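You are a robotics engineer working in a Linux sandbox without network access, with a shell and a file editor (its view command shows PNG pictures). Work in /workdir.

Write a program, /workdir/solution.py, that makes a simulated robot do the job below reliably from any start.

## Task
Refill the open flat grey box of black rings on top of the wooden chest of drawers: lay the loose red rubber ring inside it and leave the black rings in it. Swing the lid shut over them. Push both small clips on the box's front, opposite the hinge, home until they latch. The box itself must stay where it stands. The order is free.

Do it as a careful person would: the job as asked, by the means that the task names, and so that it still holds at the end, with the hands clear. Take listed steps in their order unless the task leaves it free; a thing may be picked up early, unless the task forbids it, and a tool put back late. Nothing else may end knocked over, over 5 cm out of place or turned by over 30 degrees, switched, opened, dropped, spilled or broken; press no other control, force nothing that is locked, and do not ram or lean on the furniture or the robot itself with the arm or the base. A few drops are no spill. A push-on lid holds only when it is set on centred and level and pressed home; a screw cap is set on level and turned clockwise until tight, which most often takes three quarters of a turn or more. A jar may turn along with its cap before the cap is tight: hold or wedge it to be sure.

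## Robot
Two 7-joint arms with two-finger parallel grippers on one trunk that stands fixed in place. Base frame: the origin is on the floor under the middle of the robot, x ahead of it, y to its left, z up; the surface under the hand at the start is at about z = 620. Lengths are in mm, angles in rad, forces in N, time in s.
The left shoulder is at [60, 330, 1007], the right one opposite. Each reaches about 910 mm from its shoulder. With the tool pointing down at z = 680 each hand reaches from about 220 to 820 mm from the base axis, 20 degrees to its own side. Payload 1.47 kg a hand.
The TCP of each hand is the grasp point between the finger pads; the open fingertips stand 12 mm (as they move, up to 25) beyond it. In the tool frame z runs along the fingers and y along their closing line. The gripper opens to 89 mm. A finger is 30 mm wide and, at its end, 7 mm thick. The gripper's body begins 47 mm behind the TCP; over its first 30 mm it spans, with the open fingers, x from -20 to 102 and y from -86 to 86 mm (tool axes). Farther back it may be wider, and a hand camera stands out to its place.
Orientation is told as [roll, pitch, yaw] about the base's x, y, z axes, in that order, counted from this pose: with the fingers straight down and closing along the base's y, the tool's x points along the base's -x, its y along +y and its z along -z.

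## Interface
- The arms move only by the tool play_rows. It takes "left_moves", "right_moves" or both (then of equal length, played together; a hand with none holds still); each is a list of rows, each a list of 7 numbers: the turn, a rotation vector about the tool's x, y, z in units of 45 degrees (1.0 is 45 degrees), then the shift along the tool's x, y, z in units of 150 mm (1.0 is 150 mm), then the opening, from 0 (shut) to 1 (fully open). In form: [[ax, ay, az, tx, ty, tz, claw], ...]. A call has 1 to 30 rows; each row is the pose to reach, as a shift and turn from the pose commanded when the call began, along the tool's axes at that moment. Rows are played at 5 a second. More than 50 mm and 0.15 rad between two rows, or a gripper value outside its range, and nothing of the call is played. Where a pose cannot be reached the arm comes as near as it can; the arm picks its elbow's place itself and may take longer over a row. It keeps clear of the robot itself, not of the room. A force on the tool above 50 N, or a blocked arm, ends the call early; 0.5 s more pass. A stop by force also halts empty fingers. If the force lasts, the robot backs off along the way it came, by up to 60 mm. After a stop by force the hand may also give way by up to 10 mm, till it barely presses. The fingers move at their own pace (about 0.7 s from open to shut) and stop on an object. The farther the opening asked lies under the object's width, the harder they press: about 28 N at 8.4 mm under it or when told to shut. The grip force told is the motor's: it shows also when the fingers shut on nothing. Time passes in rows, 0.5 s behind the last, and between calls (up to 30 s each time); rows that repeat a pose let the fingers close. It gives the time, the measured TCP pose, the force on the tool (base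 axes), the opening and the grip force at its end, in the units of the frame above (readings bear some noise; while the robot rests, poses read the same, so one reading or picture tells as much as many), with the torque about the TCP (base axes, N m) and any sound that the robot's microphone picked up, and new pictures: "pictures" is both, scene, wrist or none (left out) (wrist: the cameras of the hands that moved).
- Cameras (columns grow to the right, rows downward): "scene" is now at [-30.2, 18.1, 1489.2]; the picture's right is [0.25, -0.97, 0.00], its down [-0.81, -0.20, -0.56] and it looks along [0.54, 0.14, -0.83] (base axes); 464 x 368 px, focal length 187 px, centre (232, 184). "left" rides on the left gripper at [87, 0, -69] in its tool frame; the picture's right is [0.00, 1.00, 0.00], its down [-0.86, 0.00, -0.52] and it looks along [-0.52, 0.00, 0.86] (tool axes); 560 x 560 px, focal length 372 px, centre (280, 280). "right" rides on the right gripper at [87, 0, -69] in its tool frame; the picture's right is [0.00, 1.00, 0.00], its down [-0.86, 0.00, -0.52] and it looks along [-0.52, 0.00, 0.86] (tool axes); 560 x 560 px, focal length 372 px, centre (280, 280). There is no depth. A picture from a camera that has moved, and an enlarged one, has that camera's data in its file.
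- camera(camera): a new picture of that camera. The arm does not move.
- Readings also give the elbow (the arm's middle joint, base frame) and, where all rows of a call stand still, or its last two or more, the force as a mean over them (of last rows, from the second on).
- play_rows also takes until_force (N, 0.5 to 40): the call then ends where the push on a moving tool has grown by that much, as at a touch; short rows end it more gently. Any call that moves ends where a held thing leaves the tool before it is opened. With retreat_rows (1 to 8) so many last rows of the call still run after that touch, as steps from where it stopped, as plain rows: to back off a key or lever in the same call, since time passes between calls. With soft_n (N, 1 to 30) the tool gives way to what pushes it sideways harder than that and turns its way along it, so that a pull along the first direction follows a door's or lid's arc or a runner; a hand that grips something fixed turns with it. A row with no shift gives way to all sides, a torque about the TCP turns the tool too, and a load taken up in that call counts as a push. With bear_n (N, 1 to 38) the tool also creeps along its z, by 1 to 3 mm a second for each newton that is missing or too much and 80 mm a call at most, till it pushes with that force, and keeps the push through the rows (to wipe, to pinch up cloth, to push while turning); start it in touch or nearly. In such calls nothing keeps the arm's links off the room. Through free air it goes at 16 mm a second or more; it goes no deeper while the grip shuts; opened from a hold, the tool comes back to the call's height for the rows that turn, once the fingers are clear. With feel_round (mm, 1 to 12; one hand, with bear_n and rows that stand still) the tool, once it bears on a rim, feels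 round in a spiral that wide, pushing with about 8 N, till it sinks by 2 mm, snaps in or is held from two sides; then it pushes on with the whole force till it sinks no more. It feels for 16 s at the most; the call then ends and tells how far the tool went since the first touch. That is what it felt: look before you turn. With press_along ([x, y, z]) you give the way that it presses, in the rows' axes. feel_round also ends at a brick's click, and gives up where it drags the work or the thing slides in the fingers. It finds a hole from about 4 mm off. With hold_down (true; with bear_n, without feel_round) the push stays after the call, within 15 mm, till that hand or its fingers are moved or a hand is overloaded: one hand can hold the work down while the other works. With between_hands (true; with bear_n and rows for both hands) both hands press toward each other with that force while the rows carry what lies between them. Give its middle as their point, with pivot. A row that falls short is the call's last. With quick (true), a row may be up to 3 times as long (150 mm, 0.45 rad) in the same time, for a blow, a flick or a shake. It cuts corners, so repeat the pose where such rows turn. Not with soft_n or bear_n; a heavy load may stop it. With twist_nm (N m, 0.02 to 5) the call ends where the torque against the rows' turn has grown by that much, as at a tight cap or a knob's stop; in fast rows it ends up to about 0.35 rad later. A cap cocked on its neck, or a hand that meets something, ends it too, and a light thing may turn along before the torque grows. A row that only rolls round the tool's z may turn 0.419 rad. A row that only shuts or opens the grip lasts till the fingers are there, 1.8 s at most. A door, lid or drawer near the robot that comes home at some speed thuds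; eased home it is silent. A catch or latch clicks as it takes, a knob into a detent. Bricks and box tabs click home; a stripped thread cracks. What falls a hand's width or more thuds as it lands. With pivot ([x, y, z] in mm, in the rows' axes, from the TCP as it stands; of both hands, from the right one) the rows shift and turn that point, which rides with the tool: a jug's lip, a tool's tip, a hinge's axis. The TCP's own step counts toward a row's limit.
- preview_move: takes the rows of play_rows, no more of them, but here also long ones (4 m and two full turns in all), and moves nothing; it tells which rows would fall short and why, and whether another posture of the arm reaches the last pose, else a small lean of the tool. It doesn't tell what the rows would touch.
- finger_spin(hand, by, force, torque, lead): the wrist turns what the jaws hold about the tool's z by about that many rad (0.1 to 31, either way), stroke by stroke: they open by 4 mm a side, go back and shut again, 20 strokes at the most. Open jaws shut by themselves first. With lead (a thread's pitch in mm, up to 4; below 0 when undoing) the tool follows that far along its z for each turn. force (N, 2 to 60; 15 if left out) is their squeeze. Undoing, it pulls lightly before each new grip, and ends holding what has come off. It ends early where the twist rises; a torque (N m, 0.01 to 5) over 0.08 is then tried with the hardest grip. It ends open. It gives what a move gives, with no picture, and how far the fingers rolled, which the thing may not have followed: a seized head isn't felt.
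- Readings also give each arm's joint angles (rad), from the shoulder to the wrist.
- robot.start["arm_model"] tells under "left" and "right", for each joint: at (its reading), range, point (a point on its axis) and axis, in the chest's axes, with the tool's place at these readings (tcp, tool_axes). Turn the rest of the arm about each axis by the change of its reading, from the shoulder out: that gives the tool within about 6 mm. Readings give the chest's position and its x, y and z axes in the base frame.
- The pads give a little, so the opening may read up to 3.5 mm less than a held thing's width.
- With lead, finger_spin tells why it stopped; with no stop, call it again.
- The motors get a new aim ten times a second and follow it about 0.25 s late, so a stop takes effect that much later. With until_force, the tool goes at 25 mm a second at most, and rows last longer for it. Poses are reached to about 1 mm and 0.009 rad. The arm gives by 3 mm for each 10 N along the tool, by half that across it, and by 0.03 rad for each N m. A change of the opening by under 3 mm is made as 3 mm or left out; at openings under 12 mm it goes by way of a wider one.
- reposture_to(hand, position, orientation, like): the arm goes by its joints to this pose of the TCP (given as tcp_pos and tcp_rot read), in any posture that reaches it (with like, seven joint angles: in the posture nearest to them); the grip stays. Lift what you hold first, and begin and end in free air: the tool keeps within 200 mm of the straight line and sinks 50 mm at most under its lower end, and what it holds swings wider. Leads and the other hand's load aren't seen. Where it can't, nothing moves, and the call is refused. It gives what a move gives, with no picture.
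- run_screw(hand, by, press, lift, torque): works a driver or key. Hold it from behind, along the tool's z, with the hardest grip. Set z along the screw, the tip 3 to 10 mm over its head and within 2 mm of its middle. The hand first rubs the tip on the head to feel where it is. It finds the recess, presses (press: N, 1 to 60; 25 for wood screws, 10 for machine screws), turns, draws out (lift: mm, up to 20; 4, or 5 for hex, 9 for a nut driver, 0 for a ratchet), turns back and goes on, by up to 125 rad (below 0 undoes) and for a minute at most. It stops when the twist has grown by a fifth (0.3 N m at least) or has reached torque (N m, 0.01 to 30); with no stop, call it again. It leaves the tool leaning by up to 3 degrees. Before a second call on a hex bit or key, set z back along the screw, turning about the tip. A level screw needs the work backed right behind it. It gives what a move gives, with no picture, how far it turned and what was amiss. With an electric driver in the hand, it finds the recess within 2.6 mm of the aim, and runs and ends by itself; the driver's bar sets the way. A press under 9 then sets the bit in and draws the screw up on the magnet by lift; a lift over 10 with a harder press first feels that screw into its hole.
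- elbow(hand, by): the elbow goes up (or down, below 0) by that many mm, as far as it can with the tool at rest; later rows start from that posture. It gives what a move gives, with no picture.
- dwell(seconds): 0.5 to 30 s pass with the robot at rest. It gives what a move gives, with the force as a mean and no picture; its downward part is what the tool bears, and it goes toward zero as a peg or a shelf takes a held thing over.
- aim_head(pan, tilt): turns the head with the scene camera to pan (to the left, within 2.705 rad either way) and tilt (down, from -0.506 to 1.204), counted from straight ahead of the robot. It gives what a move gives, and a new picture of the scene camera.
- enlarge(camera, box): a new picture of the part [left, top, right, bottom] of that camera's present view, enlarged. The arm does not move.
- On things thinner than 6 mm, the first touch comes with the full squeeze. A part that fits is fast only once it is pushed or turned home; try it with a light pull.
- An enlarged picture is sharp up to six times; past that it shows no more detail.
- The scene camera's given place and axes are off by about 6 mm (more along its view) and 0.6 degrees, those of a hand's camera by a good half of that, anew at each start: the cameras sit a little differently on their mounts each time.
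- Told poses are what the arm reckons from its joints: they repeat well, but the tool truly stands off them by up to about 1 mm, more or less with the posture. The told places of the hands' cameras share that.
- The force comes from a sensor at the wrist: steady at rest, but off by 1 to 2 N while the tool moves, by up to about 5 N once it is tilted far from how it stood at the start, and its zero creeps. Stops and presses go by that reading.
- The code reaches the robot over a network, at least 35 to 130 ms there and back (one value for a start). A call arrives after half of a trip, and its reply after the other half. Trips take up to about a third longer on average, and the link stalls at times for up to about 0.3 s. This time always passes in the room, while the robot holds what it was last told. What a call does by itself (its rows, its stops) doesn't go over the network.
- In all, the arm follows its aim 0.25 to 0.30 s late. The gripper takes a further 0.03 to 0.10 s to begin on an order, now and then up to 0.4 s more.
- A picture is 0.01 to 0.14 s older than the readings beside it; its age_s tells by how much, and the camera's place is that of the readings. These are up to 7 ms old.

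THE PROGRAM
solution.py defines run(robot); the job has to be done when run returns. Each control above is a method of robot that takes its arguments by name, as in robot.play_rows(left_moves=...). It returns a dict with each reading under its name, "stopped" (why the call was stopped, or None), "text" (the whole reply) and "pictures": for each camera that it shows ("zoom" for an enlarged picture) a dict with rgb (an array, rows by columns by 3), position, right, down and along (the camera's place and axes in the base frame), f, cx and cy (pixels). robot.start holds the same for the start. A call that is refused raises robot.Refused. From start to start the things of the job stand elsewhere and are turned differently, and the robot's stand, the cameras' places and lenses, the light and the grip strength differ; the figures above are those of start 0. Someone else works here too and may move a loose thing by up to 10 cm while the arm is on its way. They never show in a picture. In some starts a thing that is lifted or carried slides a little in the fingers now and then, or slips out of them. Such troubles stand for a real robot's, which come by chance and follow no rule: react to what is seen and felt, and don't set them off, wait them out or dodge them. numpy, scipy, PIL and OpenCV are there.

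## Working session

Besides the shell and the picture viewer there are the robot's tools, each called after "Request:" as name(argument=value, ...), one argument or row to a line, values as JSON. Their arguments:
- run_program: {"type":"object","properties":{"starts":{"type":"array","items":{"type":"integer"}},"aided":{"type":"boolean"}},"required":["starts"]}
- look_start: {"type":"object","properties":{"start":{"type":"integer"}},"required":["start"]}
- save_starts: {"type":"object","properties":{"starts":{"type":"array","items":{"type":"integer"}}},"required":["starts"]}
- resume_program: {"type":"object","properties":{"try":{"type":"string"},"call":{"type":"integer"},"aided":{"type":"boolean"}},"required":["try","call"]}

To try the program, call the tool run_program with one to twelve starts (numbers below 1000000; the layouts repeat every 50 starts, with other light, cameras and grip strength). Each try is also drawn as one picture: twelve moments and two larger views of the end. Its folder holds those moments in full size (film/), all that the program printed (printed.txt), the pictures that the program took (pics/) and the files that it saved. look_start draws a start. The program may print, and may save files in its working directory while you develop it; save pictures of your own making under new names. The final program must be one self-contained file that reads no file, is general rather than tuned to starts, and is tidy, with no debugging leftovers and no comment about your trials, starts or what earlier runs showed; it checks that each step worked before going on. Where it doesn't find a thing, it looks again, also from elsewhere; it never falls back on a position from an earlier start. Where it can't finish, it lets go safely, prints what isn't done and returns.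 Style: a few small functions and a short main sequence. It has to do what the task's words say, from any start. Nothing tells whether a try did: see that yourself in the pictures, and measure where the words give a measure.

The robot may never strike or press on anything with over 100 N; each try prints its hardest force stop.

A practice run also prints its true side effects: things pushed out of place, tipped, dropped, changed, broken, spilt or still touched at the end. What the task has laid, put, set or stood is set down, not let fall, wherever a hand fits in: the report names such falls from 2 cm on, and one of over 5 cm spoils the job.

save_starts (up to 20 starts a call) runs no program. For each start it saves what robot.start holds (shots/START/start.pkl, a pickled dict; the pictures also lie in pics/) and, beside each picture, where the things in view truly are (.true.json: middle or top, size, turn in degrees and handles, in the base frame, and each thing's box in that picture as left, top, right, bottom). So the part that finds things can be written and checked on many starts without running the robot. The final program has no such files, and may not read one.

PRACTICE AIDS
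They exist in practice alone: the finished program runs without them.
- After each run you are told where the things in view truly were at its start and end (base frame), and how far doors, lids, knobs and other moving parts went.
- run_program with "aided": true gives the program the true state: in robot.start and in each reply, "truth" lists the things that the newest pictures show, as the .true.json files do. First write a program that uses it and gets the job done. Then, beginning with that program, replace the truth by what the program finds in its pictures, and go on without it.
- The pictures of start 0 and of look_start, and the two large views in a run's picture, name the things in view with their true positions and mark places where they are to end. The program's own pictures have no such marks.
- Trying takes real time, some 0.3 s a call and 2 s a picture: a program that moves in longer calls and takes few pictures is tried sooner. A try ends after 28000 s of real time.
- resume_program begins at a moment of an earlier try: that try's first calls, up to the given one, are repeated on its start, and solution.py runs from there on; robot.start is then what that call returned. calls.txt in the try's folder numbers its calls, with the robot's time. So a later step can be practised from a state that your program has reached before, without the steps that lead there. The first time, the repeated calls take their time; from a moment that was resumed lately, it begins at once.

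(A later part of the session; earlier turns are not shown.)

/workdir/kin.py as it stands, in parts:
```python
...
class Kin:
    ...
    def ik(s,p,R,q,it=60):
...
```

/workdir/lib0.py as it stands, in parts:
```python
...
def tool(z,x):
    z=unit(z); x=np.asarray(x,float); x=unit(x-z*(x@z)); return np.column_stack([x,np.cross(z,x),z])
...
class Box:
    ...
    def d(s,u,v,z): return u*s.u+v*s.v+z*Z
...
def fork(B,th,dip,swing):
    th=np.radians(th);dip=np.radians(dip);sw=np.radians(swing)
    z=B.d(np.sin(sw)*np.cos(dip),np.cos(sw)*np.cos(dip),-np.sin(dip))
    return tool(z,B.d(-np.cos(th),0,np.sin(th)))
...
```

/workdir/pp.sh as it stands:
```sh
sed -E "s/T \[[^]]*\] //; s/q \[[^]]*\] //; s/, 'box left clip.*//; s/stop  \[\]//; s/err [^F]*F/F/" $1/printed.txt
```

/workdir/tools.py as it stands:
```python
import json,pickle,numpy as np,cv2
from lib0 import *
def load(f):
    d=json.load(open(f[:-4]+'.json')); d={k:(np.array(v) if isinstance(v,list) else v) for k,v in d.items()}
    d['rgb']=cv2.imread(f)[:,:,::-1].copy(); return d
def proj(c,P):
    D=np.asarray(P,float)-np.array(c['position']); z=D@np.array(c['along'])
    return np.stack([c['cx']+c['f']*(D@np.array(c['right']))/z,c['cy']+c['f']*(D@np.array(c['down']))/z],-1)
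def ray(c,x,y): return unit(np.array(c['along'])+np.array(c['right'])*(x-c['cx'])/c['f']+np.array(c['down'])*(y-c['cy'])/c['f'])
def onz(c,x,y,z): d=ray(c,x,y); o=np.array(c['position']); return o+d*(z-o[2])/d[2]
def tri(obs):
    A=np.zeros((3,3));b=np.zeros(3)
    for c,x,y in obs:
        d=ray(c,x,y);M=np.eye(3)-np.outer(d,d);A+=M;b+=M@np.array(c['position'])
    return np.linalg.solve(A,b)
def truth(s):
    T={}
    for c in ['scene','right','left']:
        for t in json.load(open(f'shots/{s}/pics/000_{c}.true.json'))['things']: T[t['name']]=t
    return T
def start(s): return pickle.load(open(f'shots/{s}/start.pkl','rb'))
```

```bash
cd /workdir && cat > t.py <<'E'
from kin import *
K=Kin('right'); S=np.array([60,-330,1007.])
print(K.rng)
def pose(p,spin,lean):
    az=np.arctan2(p[1]-S[1],p[0]-S[0]); a=az-spin
    x=np.array([np.cos(a),np.sin(a),0])
    return tool(-Z*np.cos(lean)+x*np.sin(lean),x)
q0=np.array(start(7)['right_joint angles'])
for H in (350,430):
  for rad in (200,230,260,300,350,450,600,700,770):
    out=[]
    for spin in (0,1.57,-1.57,-2.6):
        c=S*[1,1,0]+[rad,0,620+H]
        Q=pose(c,spin,.44); p=c-Q@[87,0,-69]
        q,e,a=K.ik(p,Q,[0,0,0,1.8,0,1.4,spin],300)
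        out.append(f'{e+300*a:4.0f} '+str(np.round(q,1)))
    print(H,rad,*out,sep=' | ')
for z in (640,800):
  for rad in (180,200,230,260,300,600,700):
        c=S*[1,1,0]+[rad,0,z]; Q=pose(c,0,0)
        q,e,a=K.ik(c,Q,[0,0,0,1.8,0,1.4,0],300); print(z,rad,round(e+300*a),np.round(q,2))
E
python3 t.py; python3 -c "
from tools import *
print(start(0)['text'])"
```

```text
[[-3.05433  3.05433]
 [-2.02458  2.05949]
 [-3.05433  3.05433]
 [ 0.5      3.15905]
 [-3.05433  3.05433]
 [-1.65806  3.10669]
 [-3.05433  3.05433]]
350 | 200 |   81 [-0.9 -2.   0.5  3.2  0.8  1.8 -0.8] |    0 [ 0.2 -0.7  0.4  2.9 -0.1  1.1  2.2] |    0 [-0.2 -0.7 -0.4  2.9  0.1  1.1 -2.2] |    0 [-0.1 -0.3 -0.1  2.6  0.1  1.2 -2.9]
350 | 230 |   62 [-0.9 -2.   0.7  3.2  1.   1.8 -0.8] |    0 [ 0.2 -0.6  0.4  2.8 -0.2  1.1  2.2] |    0 [-0.2 -0.6 -0.4  2.8  0.2  1.1 -2.2] |    0 [-0.1 -0.2 -0.1  2.5  0.1  1.2 -2.9]
350 | 260 |   40 [-0.9 -2.   0.9  3.2  1.2  1.8 -0.8] |    0 [ 0.2 -0.4  0.3  2.8 -0.3  1.   2.2] |    0 [-0.2 -0.4 -0.3  2.8  0.3  1.  -2.2] |    0 [-0.1 -0.1 -0.1  2.4  0.1  1.2 -2.9]
350 | 300 |    6 [-0.9 -2.   1.2  3.2  1.5  1.7 -0.8] |    0 [ 0.1 -0.3  0.3  2.6 -0.4  1.   2.2] |    0 [-0.1 -0.3 -0.3  2.6  0.4  1.  -2.2] |    0 [-0.1  0.  -0.1  2.3  0.2  1.3 -2.9]
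350 | 350 |    0 [-0.  -0.8 -0.   3.1  0.   0.3 -0. ] |    0 [ 0.1 -0.1  0.2  2.5 -0.5  1.   2.2] |    0 [-0.1 -0.1 -0.2  2.5  0.5  1.  -2.2] |    0 [-0.1  0.2 -0.1  2.1  0.2  1.3 -2.8]
350 | 450 |    0 [ 0.  -0.3 -0.   2.8  0.   0.1 -0. ] |    0 [ 0.2  0.2  0.1  2.1 -0.5  1.   2.2] |    0 [-0.2  0.2 -0.1  2.1  0.5  1.  -2.2] |    0 [-0.1  0.5 -0.   1.6  0.2  1.4 -2.8]
350 | 600 |    0 [-0.   0.2  0.   2.3 -0.   0.2 -0. ] |    0 [ 0.2  0.6  0.   1.5 -0.5  1.2  2. ] |    0 [-0.2  0.6 -0.   1.5  0.5  1.2 -2. ] |   31 [-0.2  1.2  0.2  0.5  0.   1.8 -2.6]
350 | 700 |    0 [ 0.   0.5  0.   1.9 -0.   0.4 -0. ] |    0 [ 0.2  1.2 -0.1  0.5 -0.4  1.5  1.8] |    0 [-0.2  1.2  0.1  0.5  0.4  1.5 -1.8] |  136 [-0.2  1.2  0.2  0.5  0.   1.6 -2.6]
350 | 770 |    0 [ 0.   0.7 -0.   1.5 -0.   0.5 -0. ] |   72 [ 0.3  1.2 -0.5  0.5  0.   1.4  1.7] |   72 [-0.3  1.2  0.5  0.5  0.   1.4 -1.7] |  210 [-0.2  1.2  0.2  0.5  0.   1.5 -2.6]
430 | 200 |   12 [-0.  -2.  -0.   3.1  0.   1.6 -0. ] |    0 [ 0.2 -0.8  0.4  2.7 -0.1  1.4  2.1] |    0 [-0.2 -0.8 -0.4  2.7  0.1  1.4 -2.1] |    0 [-0.1 -0.4 -0.1  2.5  0.1  1.5 -2.8]
430 | 230 |    0 [-0.  -1.9 -0.   3.2  0.   1.5 -0. ] |    0 [ 0.2 -0.7  0.3  2.7 -0.2  1.3  2.1] |    0 [-0.2 -0.7 -0.3  2.7  0.2  1.3 -2.1] |    0 [-0.1 -0.3 -0.1  2.4  0.1  1.5 -2.8]
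430 | 260 |    0 [-0.  -1.7 -0.   3.1  0.   1.2 -0. ] |    0 [ 0.2 -0.6  0.3  2.6 -0.2  1.3  2.1] |    0 [-0.2 -0.6 -0.3  2.6  0.2  1.3 -2.1] |    0 [-0.1 -0.2 -0.1  2.3  0.1  1.5 -2.8]
430 | 300 |    0 [-0.  -1.3 -0.   3.1  0.   1.  -0. ] |    0 [ 0.1 -0.4  0.3  2.5 -0.3  1.2  2.1] |    0 [-0.1 -0.4 -0.3  2.5  0.3  1.2 -2.1] |    0 [-0.1 -0.1 -0.1  2.1  0.1  1.5 -2.8]
430 | 350 |    0 [-0.  -1.  -0.   3.   0.   0.7 -0. ] |    0 [ 0.1 -0.3  0.2  2.4 -0.4  1.2  2.1] |    0 [-0.1 -0.3 -0.2  2.4  0.4  1.2 -2.1] |    0 [-0.1  0.1 -0.1  2.   0.2  1.5 -2.8]
430 | 450 |    0 [-0.  -0.5  0.   2.7  0.   0.5 -0. ] |    0 [ 0.2  0.1  0.2  2.1 -0.5  1.2  2.1] |    0 [-0.2  0.1 -0.2  2.1  0.5  1.2 -2.1] |    0 [-0.1  0.4 -0.   1.5  0.2  1.6 -2.8]
430 | 600 |    0 [-0.   0.   0.   2.2 -0.   0.4 -0. ] |    0 [ 0.2  0.5  0.   1.4 -0.5  1.4  1.9] |    0 [-0.2  0.5 -0.   1.4  0.5  1.4 -1.9] |   51 [-0.2  1.1  0.2  0.5  0.   1.9 -2.6]
430 | 700 |    0 [ 0.   0.3  0.   1.8 -0.   0.5 -0. ] |   17 [ 0.3  1.1 -0.5  0.5  0.   1.6  1.7] |   17 [-0.3  1.1  0.5  0.5  0.   1.6 -1.7] |  154 [-0.2  1.1  0.2  0.5  0.   1.7 -2.6]
430 | 770 |    0 [ 0.   0.6 -0.   1.4 -0.   0.7 -0. ] |   87 [ 0.3  1.1 -0.5  0.5  0.   1.5  1.7] |   88 [-0.3  1.1  0.5  0.5  0.   1.5 -1.7] |  226 [-0.2  1.1  0.2  0.5  0.   1.6 -2.6]
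640 180 0 [-0.    0.58 -0.    3.07 -0.   -0.51 -0.  ]
640 200 0 [-0.    0.55 -0.    3.03 -0.   -0.43 -0.  ]
640 230 0 [-0.    0.52 -0.    2.95 -0.   -0.33 -0.  ]
640 260 0 [-0.    0.51 -0.    2.87 -0.   -0.23 -0.  ]
640 300 0 [-0.    0.51 -0.    2.75 -0.   -0.12 -0.  ]
640 600 0 [ 0.    0.97 -0.    1.59 -0.    0.58 -0.  ]
640 700 0 [ 0.    1.36 -0.    0.81  0.    0.97 -0.  ]
800 180 0 [-0.63 -1.21  1.05  3.16  1.05  1.2  -0.65]
800 200 0 [-0.24 -0.74  0.4   3.16  0.41  0.73 -0.25]
800 230 0 [-0.   -0.53  0.    3.07  0.    0.6  -0.  ]
800 260 0 [-0.   -0.38  0.    2.98  0.    0.55 -0.  ]
800 300 0 [-0.   -0.23  0.    2.84 -0.    0.53 -0.  ]
800 600 0 [ 0.    0.63 -0.    1.66 -0.    0.85 -0.  ]
800 700 0 [ 0.    1.04 -0.    0.94  0.    1.16 -0.  ]
time_s: 0.0
left_tcp_pos: [303.7, 247.1, 1185.6]
left_tcp_rot: [0.0, 0.0, 0.0]
left_contact_force: [0.0, 0.0, 0.0]
left_torque: [0.0, 0.0, 0.0]
left_gripper_width: 88.9
left_grasp_force: 0.1
left_joint angles: [1.03, -0.717, -0.36, 1.95, -0.244, 1.869, -2.459]
left_elbow: [-3.8, 473.0, 1259.9]
right_tcp_pos: [391.9, -7.5, 1143.8]
right_tcp_rot: [0.0, 0.002, 0.002]
right_contact_force: [0.0, 0.0, 0.0]
right_torque: [0.0, 0.0, 0.0]
right_gripper_width: 88.9
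right_grasp_force: 0.0
right_joint angles: [0.679, -0.019, 0.091, 1.555, 0.002, 1.607, -2.374]
right_elbow: [93.2, -296.9, 1301.1]
chest position: [0.2, -0.1, 1007.0]
chest axes: [[1.0, 0.0004, 0.0], [-0.0004, 1.0, 0.0], [0.0, 0.0, 1.0]]
head pan, tilt: [0.248, 0.983]
```

```bash
cd /workdir && cat > t.py <<'E'
from tools import *
def samp(c,P,img=None):
    q=proj(c,P).astype(np.float32); im=c['rgb'] if img is None else img
    return cv2.remap(im.astype(np.float32),q[...,0]-.5,q[...,1]-.5,cv2.INTER_LINEAR,borderValue=np.nan)
for s in range(35):
    T=truth(s);B=Box(T);d=start(s);out=[]
    for cam in ('right','left','scene'):
        c=d['pictures'][cam]
        U,V=np.meshgrid(np.linspace(-100,100,30),np.linspace(-90,90,30))
        g=samp(c,B.c+U[...,None]*B.u+V[...,None]*B.v+3*Z).reshape(-1,3)
        X,Y=np.meshgrid(np.arange(300,800,5.),np.arange(-300,300,5.))
        a=samp(c,np.dstack([X,Y,0*X+620])).reshape(-1,3); a=a[np.isfinite(a[:,0])]
        w=np.median(a[a[:,0]>=np.percentile(a[:,0],70)],0); g=np.nanmedian(g,0)
        r=np.array(T['silicone seal']['centre']); an=np.linspace(0,6.28,40)[None]
        rr=samp(c,r+19.5*np.dstack([np.cos(an),np.sin(an),0*an]))[0]; rr=np.nanmedian(rr,0)
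        out.append(f"w{w.round().astype(int)} {np.log(w[0]/w[2]):.2f} g {np.log(g[0]/g[2])-np.log(w[0]/w[2]):.2f} {g.sum()/w.sum():.2f} red {np.log(rr[0]/rr[1])-np.log(w[0]/w[1]):.2f}")
    print(s,*out,d['chest position'],round(d['pictures']['right']['f']),sep=' | ')
E
python3 t.py 2>/dev/null
```

```text
0 | w[183 168 149] 0.21 g -0.20 0.85 red 0.05 | w[241 206 173] 0.33 g -0.21 0.82 red 0.34 | w[235 214 189] 0.22 g -0.19 0.85 red 0.01 | [0.2, -0.1, 1007.0] | 372
1 | w[199 185 167] 0.17 g -0.20 0.86 red 0.11 | w[213 191 168] 0.23 g -0.21 0.83 red 0.05 | w[167 154 137] 0.20 g -0.18 0.86 red 0.04 | [0.0, 0.0, 1006.9] | 372
2 | w[226 201 172] 0.28 g -0.20 0.86 red 0.04 | w[231 203 176] 0.27 g -0.20 0.84 red nan | w[203 186 163] 0.22 g -0.19 0.85 red 0.04 | [0.1, 0.2, 1006.9] | 372
3 | w[255 230 205] 0.22 g -0.17 0.88 red 0.15 | w[193 175 151] 0.25 g -0.20 0.84 red inf | w[187 170 152] 0.20 g -0.19 0.88 red 0.02 | [-0.3, 0.1, 1007.0] | 372
4 | w[227 198 169] 0.29 g -0.20 0.87 red 0.34 | w[216 193 165] 0.27 g -0.20 0.86 red 0.25 | w[227 202 174] 0.27 g -0.19 0.86 red 0.15 | [0.0, 0.1, 1007.2] | 372
5 | w[194 175 154] 0.23 g -0.21 0.84 red 0.27 | w[241 217 194] 0.22 g -0.21 0.86 red nan | w[221 204 184] 0.19 g -0.18 0.87 red 0.05 | [0.2, -0.0, 1006.9] | 372
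6 | w[157 138 118] 0.29 g -0.20 0.85 red 0.06 | w[208 183 156] 0.29 g -0.21 0.88 red 0.32 | w[230 206 179] 0.25 g -0.19 0.86 red 0.13 | [0.0, 0.1, 1006.9] | 372
7 | w[235 202 169] 0.33 g -0.20 0.86 red 0.28 | w[235 209 180] 0.27 g -0.20 0.87 red 0.15 | w[232 203 171] 0.31 g -0.19 0.86 red 0.06 | [-0.1, 0.1, 1007.1] | 372
8 | w[231 202 178] 0.26 g -0.20 0.89 red 0.02 | w[220 188 162] 0.31 g -0.21 0.88 red 0.13 | w[221 199 179] 0.21 g -0.20 0.90 red 0.11 | [-0.1, 0.0, 1007.1] | 372
9 | w[225 192 173] 0.26 g -0.20 0.86 red 0.11 | w[207 190 179] 0.14 g -0.21 0.88 red nan | w[240 210 188] 0.25 g -0.19 0.86 red 0.04 | [0.1, -0.1, 1007.0] | 372
10 | w[203 182 161] 0.23 g -0.20 0.85 red 0.04 | w[236 211 183] 0.25 g -0.20 0.85 red nan | w[193 179 162] 0.18 g -0.19 0.86 red 0.03 | [-0.1, -0.1, 1006.9] | 372
11 | w[215 181 144] 0.40 g -0.20 0.85 red 0.01 | w[234 200 166] 0.35 g -0.21 0.85 red 0.32 | w[217 187 158] 0.31 g -0.20 0.87 red 0.00 | [0.0, 0.0, 1007.0] | 372
12 | w[220 205 187] 0.16 g -0.20 0.86 red 0.31 | w[207 189 171] 0.19 g -0.21 0.86 red 0.13 | w[199 194 184] 0.08 g -0.19 0.85 red 0.09 | [-0.1, -0.0, 1006.9] | 372
13 | w[240 215 183] 0.27 g -0.20 0.85 red 0.03 | w[221 199 174] 0.24 g -0.20 0.82 red 0.34 | w[227 205 182] 0.22 g -0.19 0.86 red 0.04 | [0.1, -0.0, 1007.0] | 372
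14 | w[229 201 176] 0.27 g -0.20 0.84 red 0.30 | w[241 217 191] 0.23 g -0.21 0.86 red nan | w[251 225 202] 0.22 g -0.18 0.87 red 0.08 | [-0.1, 0.1, 1006.8] | 372
15 | w[255 225 191] 0.29 g -0.13 0.91 red 0.47 | w[204 182 160] 0.25 g -0.21 0.87 red 0.29 | w[254 228 201] 0.24 g -0.18 0.86 red 0.15 | [0.3, 0.1, 1007.0] | 372
16 | w[227 211 189] 0.18 g -0.21 0.89 red 0.09 | w[205 191 172] 0.17 g -0.21 0.84 red 0.32 | w[216 193 172] 0.23 g -0.19 0.84 red 0.07 | [-0.1, 0.1, 1007.1] | 372
17 | w[205 191 174] 0.17 g -0.20 0.85 red 0.31 | w[236 193 161] 0.38 g -0.21 0.84 red 0.15 | w[244 220 197] 0.21 g -0.19 0.85 red 0.03 | [-0.1, 0.1, 1007.0] | 372
18 | w[236 213 184] 0.25 g -0.20 0.85 red 0.36 | w[215 192 167] 0.25 g -0.20 0.85 red inf | w[229 206 184] 0.22 g -0.19 0.84 red 0.08 | [-0.1, 0.1, 1007.0] | 372
19 | w[217 190 169] 0.25 g -0.20 0.87 red 0.41 | w[222 198 171] 0.26 g -0.20 0.83 red 0.37 | w[202 180 161] 0.23 g -0.18 0.86 red 0.04 | [-0.2, -0.0, 1007.2] | 372
20 | w[238 211 186] 0.25 g -0.20 0.87 red -0.01 | w[204 182 158] 0.26 g -0.22 0.87 red nan | w[209 202 185] 0.12 g -0.19 0.89 red -0.27 | [0.1, 0.1, 1007.0] | 372
21 | w[211 186 155] 0.31 g -0.20 0.85 red 0.30 | w[246 219 187] 0.28 g -0.21 0.85 red 0.10 | w[234 209 179] 0.27 g -0.19 0.85 red 0.03 | [-0.0, -0.0, 1006.9] | 372
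22 | w[198 181 159] 0.22 g -0.21 0.88 red 0.26 | w[220 200 179] 0.21 g -0.21 0.86 red 0.27 | w[231 206 184] 0.23 g -0.19 0.87 red 0.00 | [0.0, -0.0, 1007.2] | 372
23 | w[203 184 160] 0.24 g -0.20 0.85 red 0.28 | w[204 187 165] 0.21 g -0.21 0.88 red 0.29 | w[228 202 177] 0.25 g -0.18 0.85 red 0.11 | [0.0, 0.0, 1006.9] | 372
24 | w[209 185 158] 0.28 g -0.21 0.84 red 0.06 | w[190 160 133] 0.36 g -0.22 0.85 red 0.04 | w[247 214 184] 0.29 g -0.20 0.89 red 0.03 | [0.0, 0.0, 1007.0] | 372
25 | w[237 209 181] 0.27 g -0.20 0.85 red 0.22 | w[243 225 206] 0.17 g -0.20 0.86 red 0.25 | w[232 214 191] 0.20 g -0.19 0.87 red 0.02 | [0.0, 0.1, 1006.9] | 372
26 | w[234 211 185] 0.23 g -0.20 0.85 red 0.01 | w[229 216 195] 0.16 g -0.20 0.86 red 0.35 | w[203 188 169] 0.18 g -0.19 0.89 red 0.02 | [0.1, -0.1, 1006.9] | 372
27 | w[212 184 159] 0.29 g -0.21 0.88 red 0.33 | w[211 186 165] 0.25 g -0.20 0.88 red 0.39 | w[164 155 141] 0.15 g -0.20 0.89 red 0.04 | [-0.1, -0.2, 1007.0] | 372
28 | w[236 213 187] 0.23 g -0.20 0.84 red 0.03 | w[206 184 158] 0.26 g -0.21 0.83 red nan | w[253 231 207] 0.20 g -0.19 0.88 red 0.07 | [0.1, -0.2, 1006.9] | 372
29 | w[202 179 152] 0.29 g -0.21 0.86 red 0.24 | w[220 197 168] 0.27 g -0.21 0.85 red 0.33 | w[222 198 166] 0.29 g -0.20 0.86 red 0.01 | [0.1, -0.1, 1006.9] | 372
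30 | w[237 213 188] 0.23 g -0.20 0.86 red 0.33 | w[226 199 174] 0.26 g -0.20 0.84 red 0.33 | w[227 199 174] 0.27 g -0.20 0.88 red 0.07 | [0.0, -0.1, 1006.9] | 372
31 | w[191 170 152] 0.23 g -0.20 0.87 red 0.03 | w[218 190 167] 0.26 g -0.21 0.88 red 0.19 | w[224 204 182] 0.21 g -0.19 0.88 red 0.05 | [-0.1, 0.0, 1007.0] | 372
32 | w[198 175 156] 0.24 g -0.20 0.87 red 0.24 | w[226 202 179] 0.23 g -0.21 0.86 red 0.35 | w[255 254 229] 0.11 g -0.05 0.95 red 0.02 | [-0.2, 0.1, 1007.2] | 372
33 | w[238 222 194] 0.20 g -0.19 0.86 red 0.04 | w[232 211 190] 0.20 g -0.20 0.85 red nan | w[224 204 181] 0.21 g -0.19 0.86 red 0.06 | [-0.2, 0.0, 1007.0] | 372
34 | w[222 199 176] 0.23 g -0.20 0.85 red 0.32 | w[215 187 163] 0.27 g -0.21 0.86 red 0.25 | w[232 205 183] 0.24 g -0.19 0.89 red 0.03 | [0.0, -0.0, 1006.8] | 372
```

```bash
cd /workdir && cp solution.py old_solution_e1.py && cat > solution.py <<'E'
"""Lay the red ring in the grey box, swing its lid shut and latch both clips.

Lengths are in mm and angles in rad. The box's own axes are u (from the clips
to the hinge), v (to the left) and the height above the table.
"""
import cv2
import numpy as np
from scipy import ndimage, optimize
from scipy.spatial.transform import Rotation

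UP = np.array([0.0, 0.0, 1.0])
TOOL_DOWN = np.diag([-1.0, 1.0, -1.0])
CAMERA_ON_TOOL = np.array([87.0, 0.0, -69.0])

TABLE = 620.0
TABLE_MIDDLE = np.array([600.0, 0.0, TABLE])
TRAY = (151.0, 116.0, 40.0)     # half length, half width and height of the open box
LID = (155.0, 120.0, 66.0)      # the same with the lid shut
HINGE = 159.0                   # u of the hinge, which is level with the tray's rim
LID_LENGTH = 314.0
CLIPS = {"right": -60.0, "left": 60.0}
RING_RADIUS = 19.5              # to the middle of its wall

VIEW_HEIGHT = 430.0             # camera over the table; the hand then clears everything
CARRY_HEIGHT = 180.0
LOOKOUTS = [(400, -300), (600, -300), (400, 0), (450, 250), (650, 0)]


class Failed(Exception):
    """A step did not work and trying again did not help."""


# ---------------------------------------------------------------- geometry

def unit(vector):
    return vector / np.linalg.norm(vector)


def level(heading):
    return np.array([np.cos(heading), np.sin(heading), 0.0])


def bearing(vector):
    return np.arctan2(vector[1], vector[0])


def wrap(angle):
    return (angle + np.pi) % (2 * np.pi) - np.pi


def above(point, height):
    return np.array([point[0], point[1], TABLE + height])


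def tool_axes(z, x):
    """Tool axes with the fingers along z and the camera as near to x as can be."""
    z = unit(z)
    x = unit(x - z * (x @ z))
    return np.column_stack([x, np.cross(z, x), z])


def hanging(heading, lean=0.0):
    """Fingers down, camera towards heading, fingertips leant that way too."""
    return tool_axes(level(heading) * np.sin(lean) - UP * np.cos(lean), level(heading))


def fingertips(opening):
    """How far the fingertips stand beyond the TCP; the fingers swing on 55 mm links."""
    return np.sqrt(55.0 ** 2 - (opening / 2 - 9.0) ** 2) - 30.0


class Box:
    """Where the box stands."""

    def __init__(self, x, y, yaw):
        self.pose = np.array([x, y, yaw])
        self.centre = np.array([x, y, TABLE])
        self.u, self.v = level(yaw), level(yaw + np.pi / 2)
        self.axes = np.array([self.u, self.v, UP])

    def at(self, u, v, height):
        return self.centre + np.stack(np.broadcast_arrays(u, v, height), -1) @ self.axes

    def on_lid(self, angle, radius, v):
        return self.at(HINGE - radius * np.cos(angle), v, TRAY[2] + radius * np.sin(angle))

    def holds(self, point):
        return bool(np.all(np.abs(self.axes @ (point - self.centre))[:2] < TRAY[:2]))


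# ------------------------------------------------------------------ seeing

def sample(picture, image, points, outside=0.0):
    """The values of an image, pixel for pixel like the picture, at base-frame points."""
    offset = points - picture["position"]
    scale = picture["f"] / np.maximum(offset @ picture["along"], 1e-3)
    column = picture["cx"] - 0.5 + scale * (offset @ picture["right"])
    row = picture["cy"] - 0.5 + scale * (offset @ picture["down"])
    return ndimage.map_coordinates(image, [row, column], order=1, cval=outside)


def grid(centre, half, step, height):
    """Points on a level square, indexed by their steps in x and in y."""
    steps = np.arange(-half, half + step / 2, step)
    x, y = np.meshgrid(centre[0] + steps, centre[1] + steps, indexing="ij")
    return np.dstack([x, y, np.full_like(x, TABLE + height)])


def peak(scores):
    return np.unravel_index(np.argmax(scores), scores.shape)


def tones(picture):
    """Lightness, warmth and redness of each pixel, as log ratios against the wood's."""
    red, green, blue = np.log(cv2.GaussianBlur(picture["rgb"].astype(np.float32), (0, 0), 0.7)
                              + 8).transpose(2, 0, 1)
    images = [red, red - blue, red - green]
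    table = grid(TABLE_MIDDLE, 400, 8, 0)
    seen = np.array([sample(picture, image, table, np.nan).ravel() for image in images])
    seen = seen[:, np.isfinite(seen[0])]
    wood = np.median(seen[:, seen[0] >= np.percentile(seen[0], 80)], axis=1)
    return [image - value for image, value in zip(images, wood)]


def greyness(picture):
    """1 on the box's grey, -1 on wood, 0 where it is too dark to tell."""
    lightness, warmth, _ = tones(picture)
    return np.clip(-1 - warmth / 0.08, -1, 1) * (lightness > -0.8)


def box_template(shape, yaw, step):
    """Weights for a top view: grey inside the box, wood before it and beside it."""
    u, v, _ = np.moveaxis((grid((0, 0), 240, step, 0) @ Box(0, 0, yaw).axes.T), 2, 0)
    inside = (abs(u) < shape[0]) & (abs(v) < shape[1])
    around = (-shape[0] - 40 < u) & (u < shape[0]) & (abs(v) < shape[1] + 40) & ~inside
    return (inside / inside.sum() - around / around.sum()).astype(np.float32) / 2


def spot_box(pictures, shape, yaws):
    """The rough place of the box, anywhere on the table; None if it isn't in view."""
    step = 5
    points = grid(TABLE_MIDDLE, 700, step, shape[2])
    view = np.mean([sample(p, greyness(p), points) for p in pictures], 0).astype(np.float32)
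    scores = np.array([cv2.filter2D(view, -1, box_template(shape, yaw, step),
                                    borderType=cv2.BORDER_CONSTANT) for yaw in yaws])
    turn, i, j = peak(scores)
    print("DBG spot", round(float(scores.max()), 2))
    return Box(*points[i, j, :2], yaws[turn]) if scores.max() > 0.4 else None


def fit_box(picture, box, shape):
    """The box fitted to its front and side edges in a view from above; None if it won't fit."""
    length, width, height = shape
    side, front = np.linspace(-length + 10, length - 20, 50), np.linspace(-width + 10, width - 10, 60)
    front = front[abs(abs(front) - CLIPS["left"]) > 25]
    edges = np.array([(u, s * width, 0, s) for u in side for s in (-1, 1)]
                     + [(-length, v, -1, 0) for v in front])
    grey = greyness(picture)

    def mismatch(pose, band):
        out = np.linspace(-band, band, 10)[:, None]
        points = Box(*pose).at(edges[:, 0] + out * edges[:, 2], edges[:, 1] + out * edges[:, 3], height)
        return np.mean(np.sign(out) * sample(picture, grey, points))

    pose = box.pose
    for band in (20, 8, 4):
        simplex = np.vstack([pose, pose + np.diag([1, 1, 0.01]) * band / 2])
        fit = optimize.minimize(mismatch, pose, (band,), "Nelder-Mead", options={"initial_simplex": simplex})
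        pose = fit.x
    print("DBG fit", np.round(pose[:2], 1), round(np.degrees(pose[2]), 2), round(fit.fun, 2))
    return Box(*pose) if fit.fun < -0.3 else None


def spot_ring(picture, around, reach, height=3):
    """The likeliest middle of the red ring near a point, and how much of a ring shows there."""
    step = 1.5
    points = grid(around, reach + 40, step, height)
    red = sample(picture, np.clip(tones(picture)[2], -0.1, 0.5), points)
    scores = 0
    for way in map(level, np.linspace(0, 2 * np.pi, 24, endpoint=False)):
        hole, wall, beside = (np.roll(red, np.rint(-way[:2] * radius / step).astype(int), (0, 1))
                              for radius in (RING_RADIUS - 10, RING_RADIUS, RING_RADIUS + 10))
        scores = scores + np.clip((wall - np.maximum(hole, beside)) / 0.2, -0.5, 1) / 24
    return points[peak(ndimage.gaussian_filter(scores, 1.2))], scores.max()
E
cat > t.py <<'E'
import time,solution as S,builtins
from tools import truth,start
import numpy as np
for s in range(35):
    T=truth(s);d=start(s);P=d['pictures']; t=time.time()
    c=np.array(T['seal box']['centre']); yaw=T['seal box']['yaw']+90
    b=S.spot_box(list(P.values()),S.TRAY,np.radians(np.arange(-180,180,4)))
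    t1=time.time()-t
    r=np.array(T['silicone seal']['centre']); out=[]
    for k in P:
        p,sc=S.spot_ring(P[k],S.TABLE_MIDDLE,500); out.append(f'{k} {sc:.2f} {np.round(p-r)[:2]}')
    print(s,np.round(b.centre-c)[:2],round(np.degrees(b.pose[2])-yaw),round(t1,1),round(time.time()-t,1),*out,sep=' | ')
E
python3 t.py | paste - -
```

```text
DBG spot 0.77	0 | [-32.   7.] | 0 | 0.3 | 0.5 | scene 0.49 [-18.  -4.] | right 1.00 [-7. -1.] | left 1.00 [0. 0.]
DBG spot 0.79	1 | [-32.  17.] | -1 | 0.3 | 0.4 | scene 0.21 [-2. 12.] | right 1.00 [-5.  1.] | left 1.00 [-6.  1.]
DBG spot 0.77	2 | [-21.  15.] | -1 | 0.3 | 0.4 | scene 0.72 [ 4. 10.] | right 1.00 [4. 6.] | left 0.34 [601. -66.]
DBG spot 0.82	3 | [-24.   8.] | 0 | 0.3 | 0.4 | scene 0.20 [-102.  -10.] | right 1.00 [-4. -2.] | left 0.34 [ 465. -158.]
DBG spot 0.82	4 | [-22.   9.] | -1 | 0.3 | 0.4 | scene 0.47 [-2.  1.] | right 1.00 [-2. -0.] | left 1.00 [ 2. -2.]
DBG spot 0.77	5 | [-22.  13.] | -1 | 0.3 | 0.4 | scene 0.45 [1. 8.] | right 1.00 [ 2. -4.] | left 0.17 [ 680. -140.]
DBG spot 0.82	6 | [-17.  10.] | -1 | 0.3 | 0.4 | scene 0.27 [ 1. -0.] | right 1.00 [-0.  7.] | left 1.00 [2. 1.]
DBG spot 0.82	7 | [-20.  10.] | 2 | 0.3 | 0.4 | scene 0.40 [5. 5.] | right 1.00 [-1.  4.] | left 1.00 [5. 0.]
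DBG spot 0.79	8 | [-23.  10.] | 2 | 0.3 | 0.4 | scene 0.54 [ 6. -0.] | right 1.00 [-6.  1.] | left 1.00 [-5. -0.]
DBG spot 0.77	9 | [-32.  10.] | 2 | 0.3 | 0.4 | scene 0.54 [-16.  -5.] | right 1.00 [2. 6.] | left 0.43 [ 603. -180.]
DBG spot 0.8	10 | [-22.  14.] | -1 | 0.3 | 0.4 | scene 0.24 [13. -4.] | right 1.00 [-8.  4.] | left 0.40 [576. -74.]
DBG spot 0.76	11 | [-29.   5.] | 2 | 0.3 | 0.4 | scene 0.36 [-20.  -6.] | right 1.00 [  2. -10.] | left 1.00 [-2. -2.]
DBG spot 0.79	12 | [-17.   3.] | -1 | 0.3 | 0.4 | scene 0.53 [ 4. -2.] | right 1.00 [ 1. -2.] | left 1.00 [ 4. -4.]
DBG spot 0.79	13 | [-17.   4.] | -1 | 0.3 | 0.4 | scene 0.26 [17. -8.] | right 1.00 [-7. -4.] | left 0.50 [ 2. -8.]
DBG spot 0.78	14 | [-27.  11.] | -1 | 0.3 | 0.4 | scene 0.50 [-7.  0.] | right 1.00 [ 2. -3.] | left 0.32 [ 588. -128.]
DBG spot 0.77	15 | [-17.   8.] | -1 | 0.3 | 0.4 | scene 0.33 [2. 1.] | right 1.00 [3. 2.] | left 1.00 [-2.  1.]
DBG spot 0.8	16 | [-22.   7.] | -1 | 0.3 | 0.4 | scene 0.23 [ 0. -4.] | right 1.00 [-1. -6.] | left 1.00 [-1. -2.]
DBG spot 0.79	17 | [-22.   7.] | -1 | 0.3 | 0.4 | scene 0.50 [ 5. -4.] | right 1.00 [ 0. -2.] | left 1.00 [-4.  0.]
DBG spot 0.8	18 | [-22.   9.] | -1 | 0.3 | 0.4 | scene 0.60 [-6. -2.] | right 1.00 [-0.  0.] | left 0.50 [2. 6.]
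DBG spot 0.81	19 | [-18.  12.] | 1 | 0.3 | 0.4 | scene 0.14 [ 9. -4.] | right 1.00 [2. 0.] | left 1.00 [4. 9.]
DBG spot 0.78	20 | [-22.  15.] | -1 | 0.3 | 0.4 | scene 0.16 [-62. -20.] | right 0.47 [ 1. -2.] | left 0.42 [340. -62.]
DBG spot 0.79	21 | [-27.  11.] | -1 | 0.3 | 0.4 | scene 0.26 [-14.   2.] | right 1.00 [-0.  0.] | left 0.69 [-4. -6.]
DBG spot 0.78	22 | [-27.  16.] | -1 | 0.3 | 0.4 | scene 0.29 [-2. 18.] | right 1.00 [ 0. -2.] | left 1.00 [ 0. -4.]
DBG spot 0.79	23 | [-22.   8.] | -1 | 0.3 | 0.4 | scene 0.68 [-4.  0.] | right 1.00 [-1.  3.] | left 1.00 [0. 2.]
DBG spot 0.8	24 | [-22.  17.] | -1 | 0.3 | 0.4 | scene 0.33 [8. 7.] | right 1.00 [-2.  6.] | left 1.00 [-4.  6.]
DBG spot 0.79	25 | [-22.   9.] | -1 | 0.3 | 0.4 | scene 0.33 [  4. -14.] | right 1.00 [ 2. -4.] | left 1.00 [2. 3.]
DBG spot 0.79	26 | [-31.  10.] | 2 | 0.3 | 0.4 | scene 0.65 [-14.   5.] | right 1.00 [-8. -4.] | left 1.00 [-2. -1.]
DBG spot 0.81	27 | [-21.  10.] | 2 | 0.3 | 0.4 | scene 0.28 [6. 3.] | right 1.00 [2. 3.] | left 1.00 [-0. -2.]
DBG spot 0.79	28 | [-17.  10.] | -1 | 0.3 | 0.4 | scene 0.22 [8. 4.] | right 1.00 [-3. -8.] | left 0.43 [538. -95.]
DBG spot 0.8	29 | [-22.   7.] | -1 | 0.3 | 0.4 | scene 0.29 [ 11. -15.] | right 1.00 [ 0. -4.] | left 0.78 [ 0. -3.]
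DBG spot 0.8	30 | [-22.   8.] | -1 | 0.3 | 0.4 | scene 0.67 [-6. -4.] | right 1.00 [ 3. -0.] | left 1.00 [0. 1.]
DBG spot 0.77	31 | [-22.   5.] | 2 | 0.3 | 0.4 | scene 0.27 [ 2. -7.] | right 1.00 [-2. -7.] | left 1.00 [4. 0.]
DBG spot 0.61	32 | [-20.  10.] | 2 | 0.3 | 0.4 | scene 0.76 [-14.  -5.] | right 1.00 [4. 2.] | left 1.00 [ 2. -0.]
DBG spot 0.8	33 | [-22.  14.] | -1 | 0.3 | 0.4 | scene 0.31 [-10.   6.] | right 1.00 [10.  6.] | left 0.46 [582. -18.]
DBG spot 0.81	34 | [-17.   8.] | -1 | 0.3 | 0.4 | scene 0.29 [ 8. -5.] | right 1.00 [ 2. -0.] | left 1.00 [2. 2.]
```

```bash
cd /workdir && cat > t.py <<'E'
from tools import *
B=Box(truth(11))
for t in (110,102.5,95,90,85,80,75,70,60,50,40,30,20,10,6):
    k=np.clip((100-t)/85,0,1)
    Q=fork(B,t,20+25*k,15*(1-k))@F
    print(t,round(Q[:,1]@B.v,2),round(Q[:,2]@B.v,2),round((20+89*max(0,Q[:,1]@B.v))/(Q[:,2]@B.v),1), 'upper tip v at d=28:',round(28*Q[:,2]@B.v-89*Q[:,1]@B.v,1))
E
python3 t.py; grep -n "" runs/007_start11/printed.txt | sed -E "s/T \[[^]]*\] //; s/, 'box left clip.*//" | cut -c1-230 | sed -n 1,70p
```

```text
110 0.36 0.91 56.9 upper tip v at d=28: -6.2
102.5 0.32 0.91 53.9 upper tip v at d=28: -3.5
95 0.27 0.9 49.3 upper tip v at d=28: 0.8
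90 0.23 0.9 45.0 upper tip v at d=28: 4.7
85 0.17 0.89 40.0 upper tip v at d=28: 9.3
80 0.11 0.88 34.1 upper tip v at d=28: 14.6
75 0.04 0.87 27.4 upper tip v at d=28: 20.5
70 -0.03 0.86 23.2 upper tip v at d=28: 26.9
60 -0.19 0.84 23.8 upper tip v at d=28: 40.3
50 -0.34 0.82 24.5 upper tip v at d=28: 53.4
40 -0.48 0.79 25.3 upper tip v at d=28: 64.6
30 -0.58 0.76 26.4 upper tip v at d=28: 73.2
20 -0.66 0.72 27.6 upper tip v at d=28: 79.4
10 -0.7 0.71 28.3 upper tip v at d=28: 82.2
6 -0.71 0.71 28.3 upper tip v at d=28: 82.6
1: left t 1.8 p [ 299.7  430.4 1099.8] err [-0.3  0.4 -0.2] 0.003 F [-0.1 -0.3  0.1] w 88.8 0.1 q [0.974, -1.152, -0.621, 2.208, -0.6, 1.932, -2.691] stop  []
2: right t 4.4 p [ 519.9 -299.8 1050. ] err [-0.1  0.2  0. ] 0.002 F [0.1 0.1 0. ] w 88.8 0.1 q [0.892, -0.093, -0.791, 1.874, -0.068, 1.333, -3.023] stop  []
3:REPOST 10.0 [ 599.7 -348.4 1049.8] [-0.428, -0.058, 0.068, 2.238, 1.503, 1.03, 1.274] None
4: right t 11.6 p [ 743.9 -278.1  932.3] err [ 0.2 -0.4  1.3] 0.005 F [-0.1 -0.3  0.1] w 88.8 0.0 q [-0.302, 0.524, 0.222, 1.798, 1.695, 0.775, 1.086] stop  []
5: right t 14.0 p [ 803.9 -219.6  899.5] err [ 0.4 -1.7 -0.7] 0.004 F [-0.2  0.   0. ] w 88.8 0.0 q [-0.175, 0.756, 0.244, 1.522, 1.71, 0.648, 1.11] stop  []
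6:   TRUTH {'one seal': ([354.0, 47.0, 623.0], -122.0, 0), 'box': ([619.0, 0.0, 640.0], -120.0, 0), 'box lid': 110.0
7: right t 18.0 p [ 660.4 -148.1  923.2] err [ 0.6  1.4 -0.3] 0.005 F [0. 0. 0.] w 88.8 0.0 q [-0.098, 0.321, 0.295, 2.042, 1.758, 0.546, 0.483] stop  []
8:   TRUTH {'one seal': ([354.0, 47.0, 623.0], -122.0, 0), 'box': ([619.0, 0.0, 640.0], -120.0, 0), 'box lid': 82.1
9: right t 21.0 p [555.7 -65.7 855.1] err [-0.2 -0.2 -0.3] 0.003 F [-1.5 -0.3 -0.2] w 88.8 0.0 q [0.08, 0.283, 0.356, 2.224, 1.957, 0.391, -0.293] stop  []
10:   TRUTH {'one seal': ([354.0, 47.0, 623.0], -122.0, 0), 'box': ([619.0, 0.0, 640.0], -120.0, 0), 'box lid': 39.9
11: right t 24.4 p [489.3 -14.1 708.5] err [ 0.8 -0.4  0.4] 0.005 F [ 0.3 -1.  -1.1] w 88.8 0.0 q [0.414, 0.604, 0.162, 2.145, 2.391, 0.403, -1.218] stop  []
12:   TRUTH {'one seal': ([354.0, 47.0, 623.0], -122.0, 0), 'box': ([620.0, 2.0, 640.0], -120.0, 0), 'box lid': 5.8
13:(-100, 48) right t 25.6 p [483.4 -10.4 707.3] err [-1.   0.8 -0.7] 0.005 F [-0.5 -1.4 -1.1] w 88.8 0.0 q [0.438, 0.6, 0.147, 2.155, 2.398, 0.419, -1.283] stop  []
14:   TRUTH {'one seal': ([354.0, 47.0, 623.0], -122.0, 0), 'box': ([620.0, 3.0, 640.0], -121.0, 0), 'box lid': 5.4
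15:(-105, 48) right t 26.8 p [482.3 -15.4 708. ] err [0.4 0.1 0. ] 0.006 F [-0.4  0.  -1.1] w 88.8 0.1 q [0.431, 0.59, 0.145, 2.171, 2.391, 0.426, -1.283] stop  []
16:   TRUTH {'one seal': ([354.0, 47.0, 623.0], -122.0, 0), 'box': ([620.0, 4.0, 640.0], -121.0, 0), 'box lid': 4.5
17:(-110, 48) right t 28.0 p [479.2 -20.5 707.7] err [-0.2 -0.6 -0.3] 0.007 F [ 0.3 -0.2 -1.3] w 88.8 0.0 q [0.438, 0.579, 0.133, 2.19, 2.414, 0.435, -1.311] stop  []
18:   TRUTH {'one seal': ([354.0, 47.0, 623.0], -122.0, 0), 'box': ([620.0, 4.0, 640.0], -121.0, 0), 'box lid': 3.2
19:(-112, 46) right t 29.0 p [478.4 -21.8 706.6] err [ 0.  -0.2  0.6] 0.008 F [ 0.3 -0.7 -1.4] w 88.8 0.0 q [0.426, 0.583, 0.14, 2.19, 2.382, 0.433, -1.292] stop  []
20:   TRUTH {'one seal': ([354.0, 47.0, 623.0], -122.0, 0), 'box': ([620.0, 3.0, 640.0], -121.0, 0), 'box lid': 2.6
21:(-114, 44) right t 30.0 p [477.4 -22.6 704. ] err [0.  0.7 0. ] 0.004 F [ 0.2 -0.3 -0.7] w 88.8 0.2 q [0.433, 0.586, 0.134, 2.194, 2.403, 0.44, -1.304] stop  []
22:   TRUTH {'one seal': ([354.0, 47.0, 623.0], -122.0, 0), 'box': ([620.0, 3.0, 640.0], -121.0, 0), 'box lid': 1.7
23:(-115, 43) right t 30.8 p [477.  -24.3 703.5] err [ 0.1 -0.1  0.5] 0.002 F [0.5 0.2 0. ] w 88.8 0.0 q [0.431, 0.586, 0.131, 2.199, 2.407, 0.449, -1.311] stop  ['heard: thud']
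24:   TRUTH {'one seal': ([354.0, 47.0, 623.0], -122.0, 0), 'box': ([624.0, 7.0, 640.0], -120.0, 0), 'box lid': -0.0
25:(-116, 42) right t 31.6 p [476.  -25.5 701.3] err [-0.4 -0.4 -0.7] 0.002 F [0.1 0.  0. ] w 88.8 0.2 q [0.431, 0.59, 0.127, 2.203, 2.41, 0.454, -1.316] stop  []
26:   TRUTH {'one seal': ([354.0, 47.0, 623.0], -122.0, 0), 'box': ([624.0, 7.0, 640.0], -120.0, 0), 'box lid': -0.0
27:(-117, 41) right t 32.5 p [476.1 -25.4 701.5] err [0.2 0.5 0.5] 0.002 F [0.1 0.  0.1] w 88.8 0.1 q [0.431, 0.588, 0.127, 2.203, 2.41, 0.454, -1.316] stop  []
28:   TRUTH {'one seal': ([354.0, 47.0, 623.0], -122.0, 0), 'box': ([624.0, 7.0, 640.0], -120.0, 0), 'box lid': -0.0
29:(-118, 40) right t 33.5 p [474.9 -26.9 699.4] err [-0.5 -0.1 -0.6] 0.007 F [0.3 0.  0.1] w 88.8 0.0 q [0.428, 0.593, 0.127, 2.206, 2.4, 0.461, -1.318] stop  []
30:   TRUTH {'one seal': ([354.0, 47.0, 623.0], -122.0, 0), 'box': ([624.0, 7.0, 640.0], -120.0, 0), 'box lid': -0.0
31:(-119, 39) right t 34.3 p [474.8 -27.9 699.4] err [-0.1 -0.2  0.4] 0.0 F [0.3 0.1 0.2] w 88.8 0.0 q [0.429, 0.592, 0.124, 2.208, 2.412, 0.463, -1.323] stop  []
32:   TRUTH {'one seal': ([354.0, 47.0, 623.0], -122.0, 0), 'box': ([624.0, 7.0, 640.0], -120.0, 0), 'box lid': -0.0
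33:(-120, 38) right t 35.1 p [475.  -28.9 697.9] err [ 0.6 -0.4 -0.1] 0.002 F [0.  0.  0.1] w 88.8 0.0 q [0.429, 0.595, 0.122, 2.208, 2.412, 0.466, -1.325] stop  []
34:   TRUTH {'one seal': ([354.0, 47.0, 623.0], -122.0, 0), 'box': ([624.0, 7.0, 640.0], -120.0, 0), 'box lid': -0.0
35:(-122, 36) right t 36.1 p [473.1 -30.2 696.1] err [-0.3  0.1  0.1] 0.002 F [0.  0.  0.1] w 88.8 0.0 q [0.429, 0.595, 0.119, 2.215, 2.419, 0.473, -1.333] stop  []
36:   TRUTH {'one seal': ([354.0, 47.0, 623.0], -122.0, 0), 'box': ([624.0, 7.0, 640.0], -120.0, 0), 'box lid': -0.0
37:(-125, 33) right t 37.4 p [472.1 -32.5 691.9] err [ 0.2  0.4 -1.1] 0.002 F [0.1 0.  0.1] w 88.8 0.0 q [0.429, 0.606, 0.113, 2.217, 2.423, 0.483, -1.342] stop  []
38:   TRUTH {'one seal': ([354.0, 47.0, 623.0], -122.0, 0), 'box': ([624.0, 7.0, 640.0], -120.0, 0), 'box lid': -0.0
39:(-135, 33) right t 39.2 p [467.4 -41.5 693.3] err [0.5 0.  0.3] 0.007 F [0.  0.1 0. ] w 88.8 0.0 q [0.415, 0.585, 0.11, 2.25, 2.402, 0.501, -1.344] stop  []
40:   TRUTH {'one seal': ([354.0, 47.0, 623.0], -122.0, 0), 'box': ([624.0, 7.0, 640.0], -120.0, 0), 'box lid': -0.0
41: right t 40.9 p [ 416.1 -128.8  893.4] err [-1.3 -0.7  0.1] 0.005 F [ 0.1  0.3 -0.1] w 88.8 0.1 q [0.283, -0.302, 0.148, 2.742, 1.564, 0.459, -0.436] stop  []
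42:   TRUTH {'one seal': ([354.0, 47.0, 623.0], -122.0, 0), 'box': ([624.0, 7.0, 640.0], -120.0, 0), 'box lid': -0.0
```

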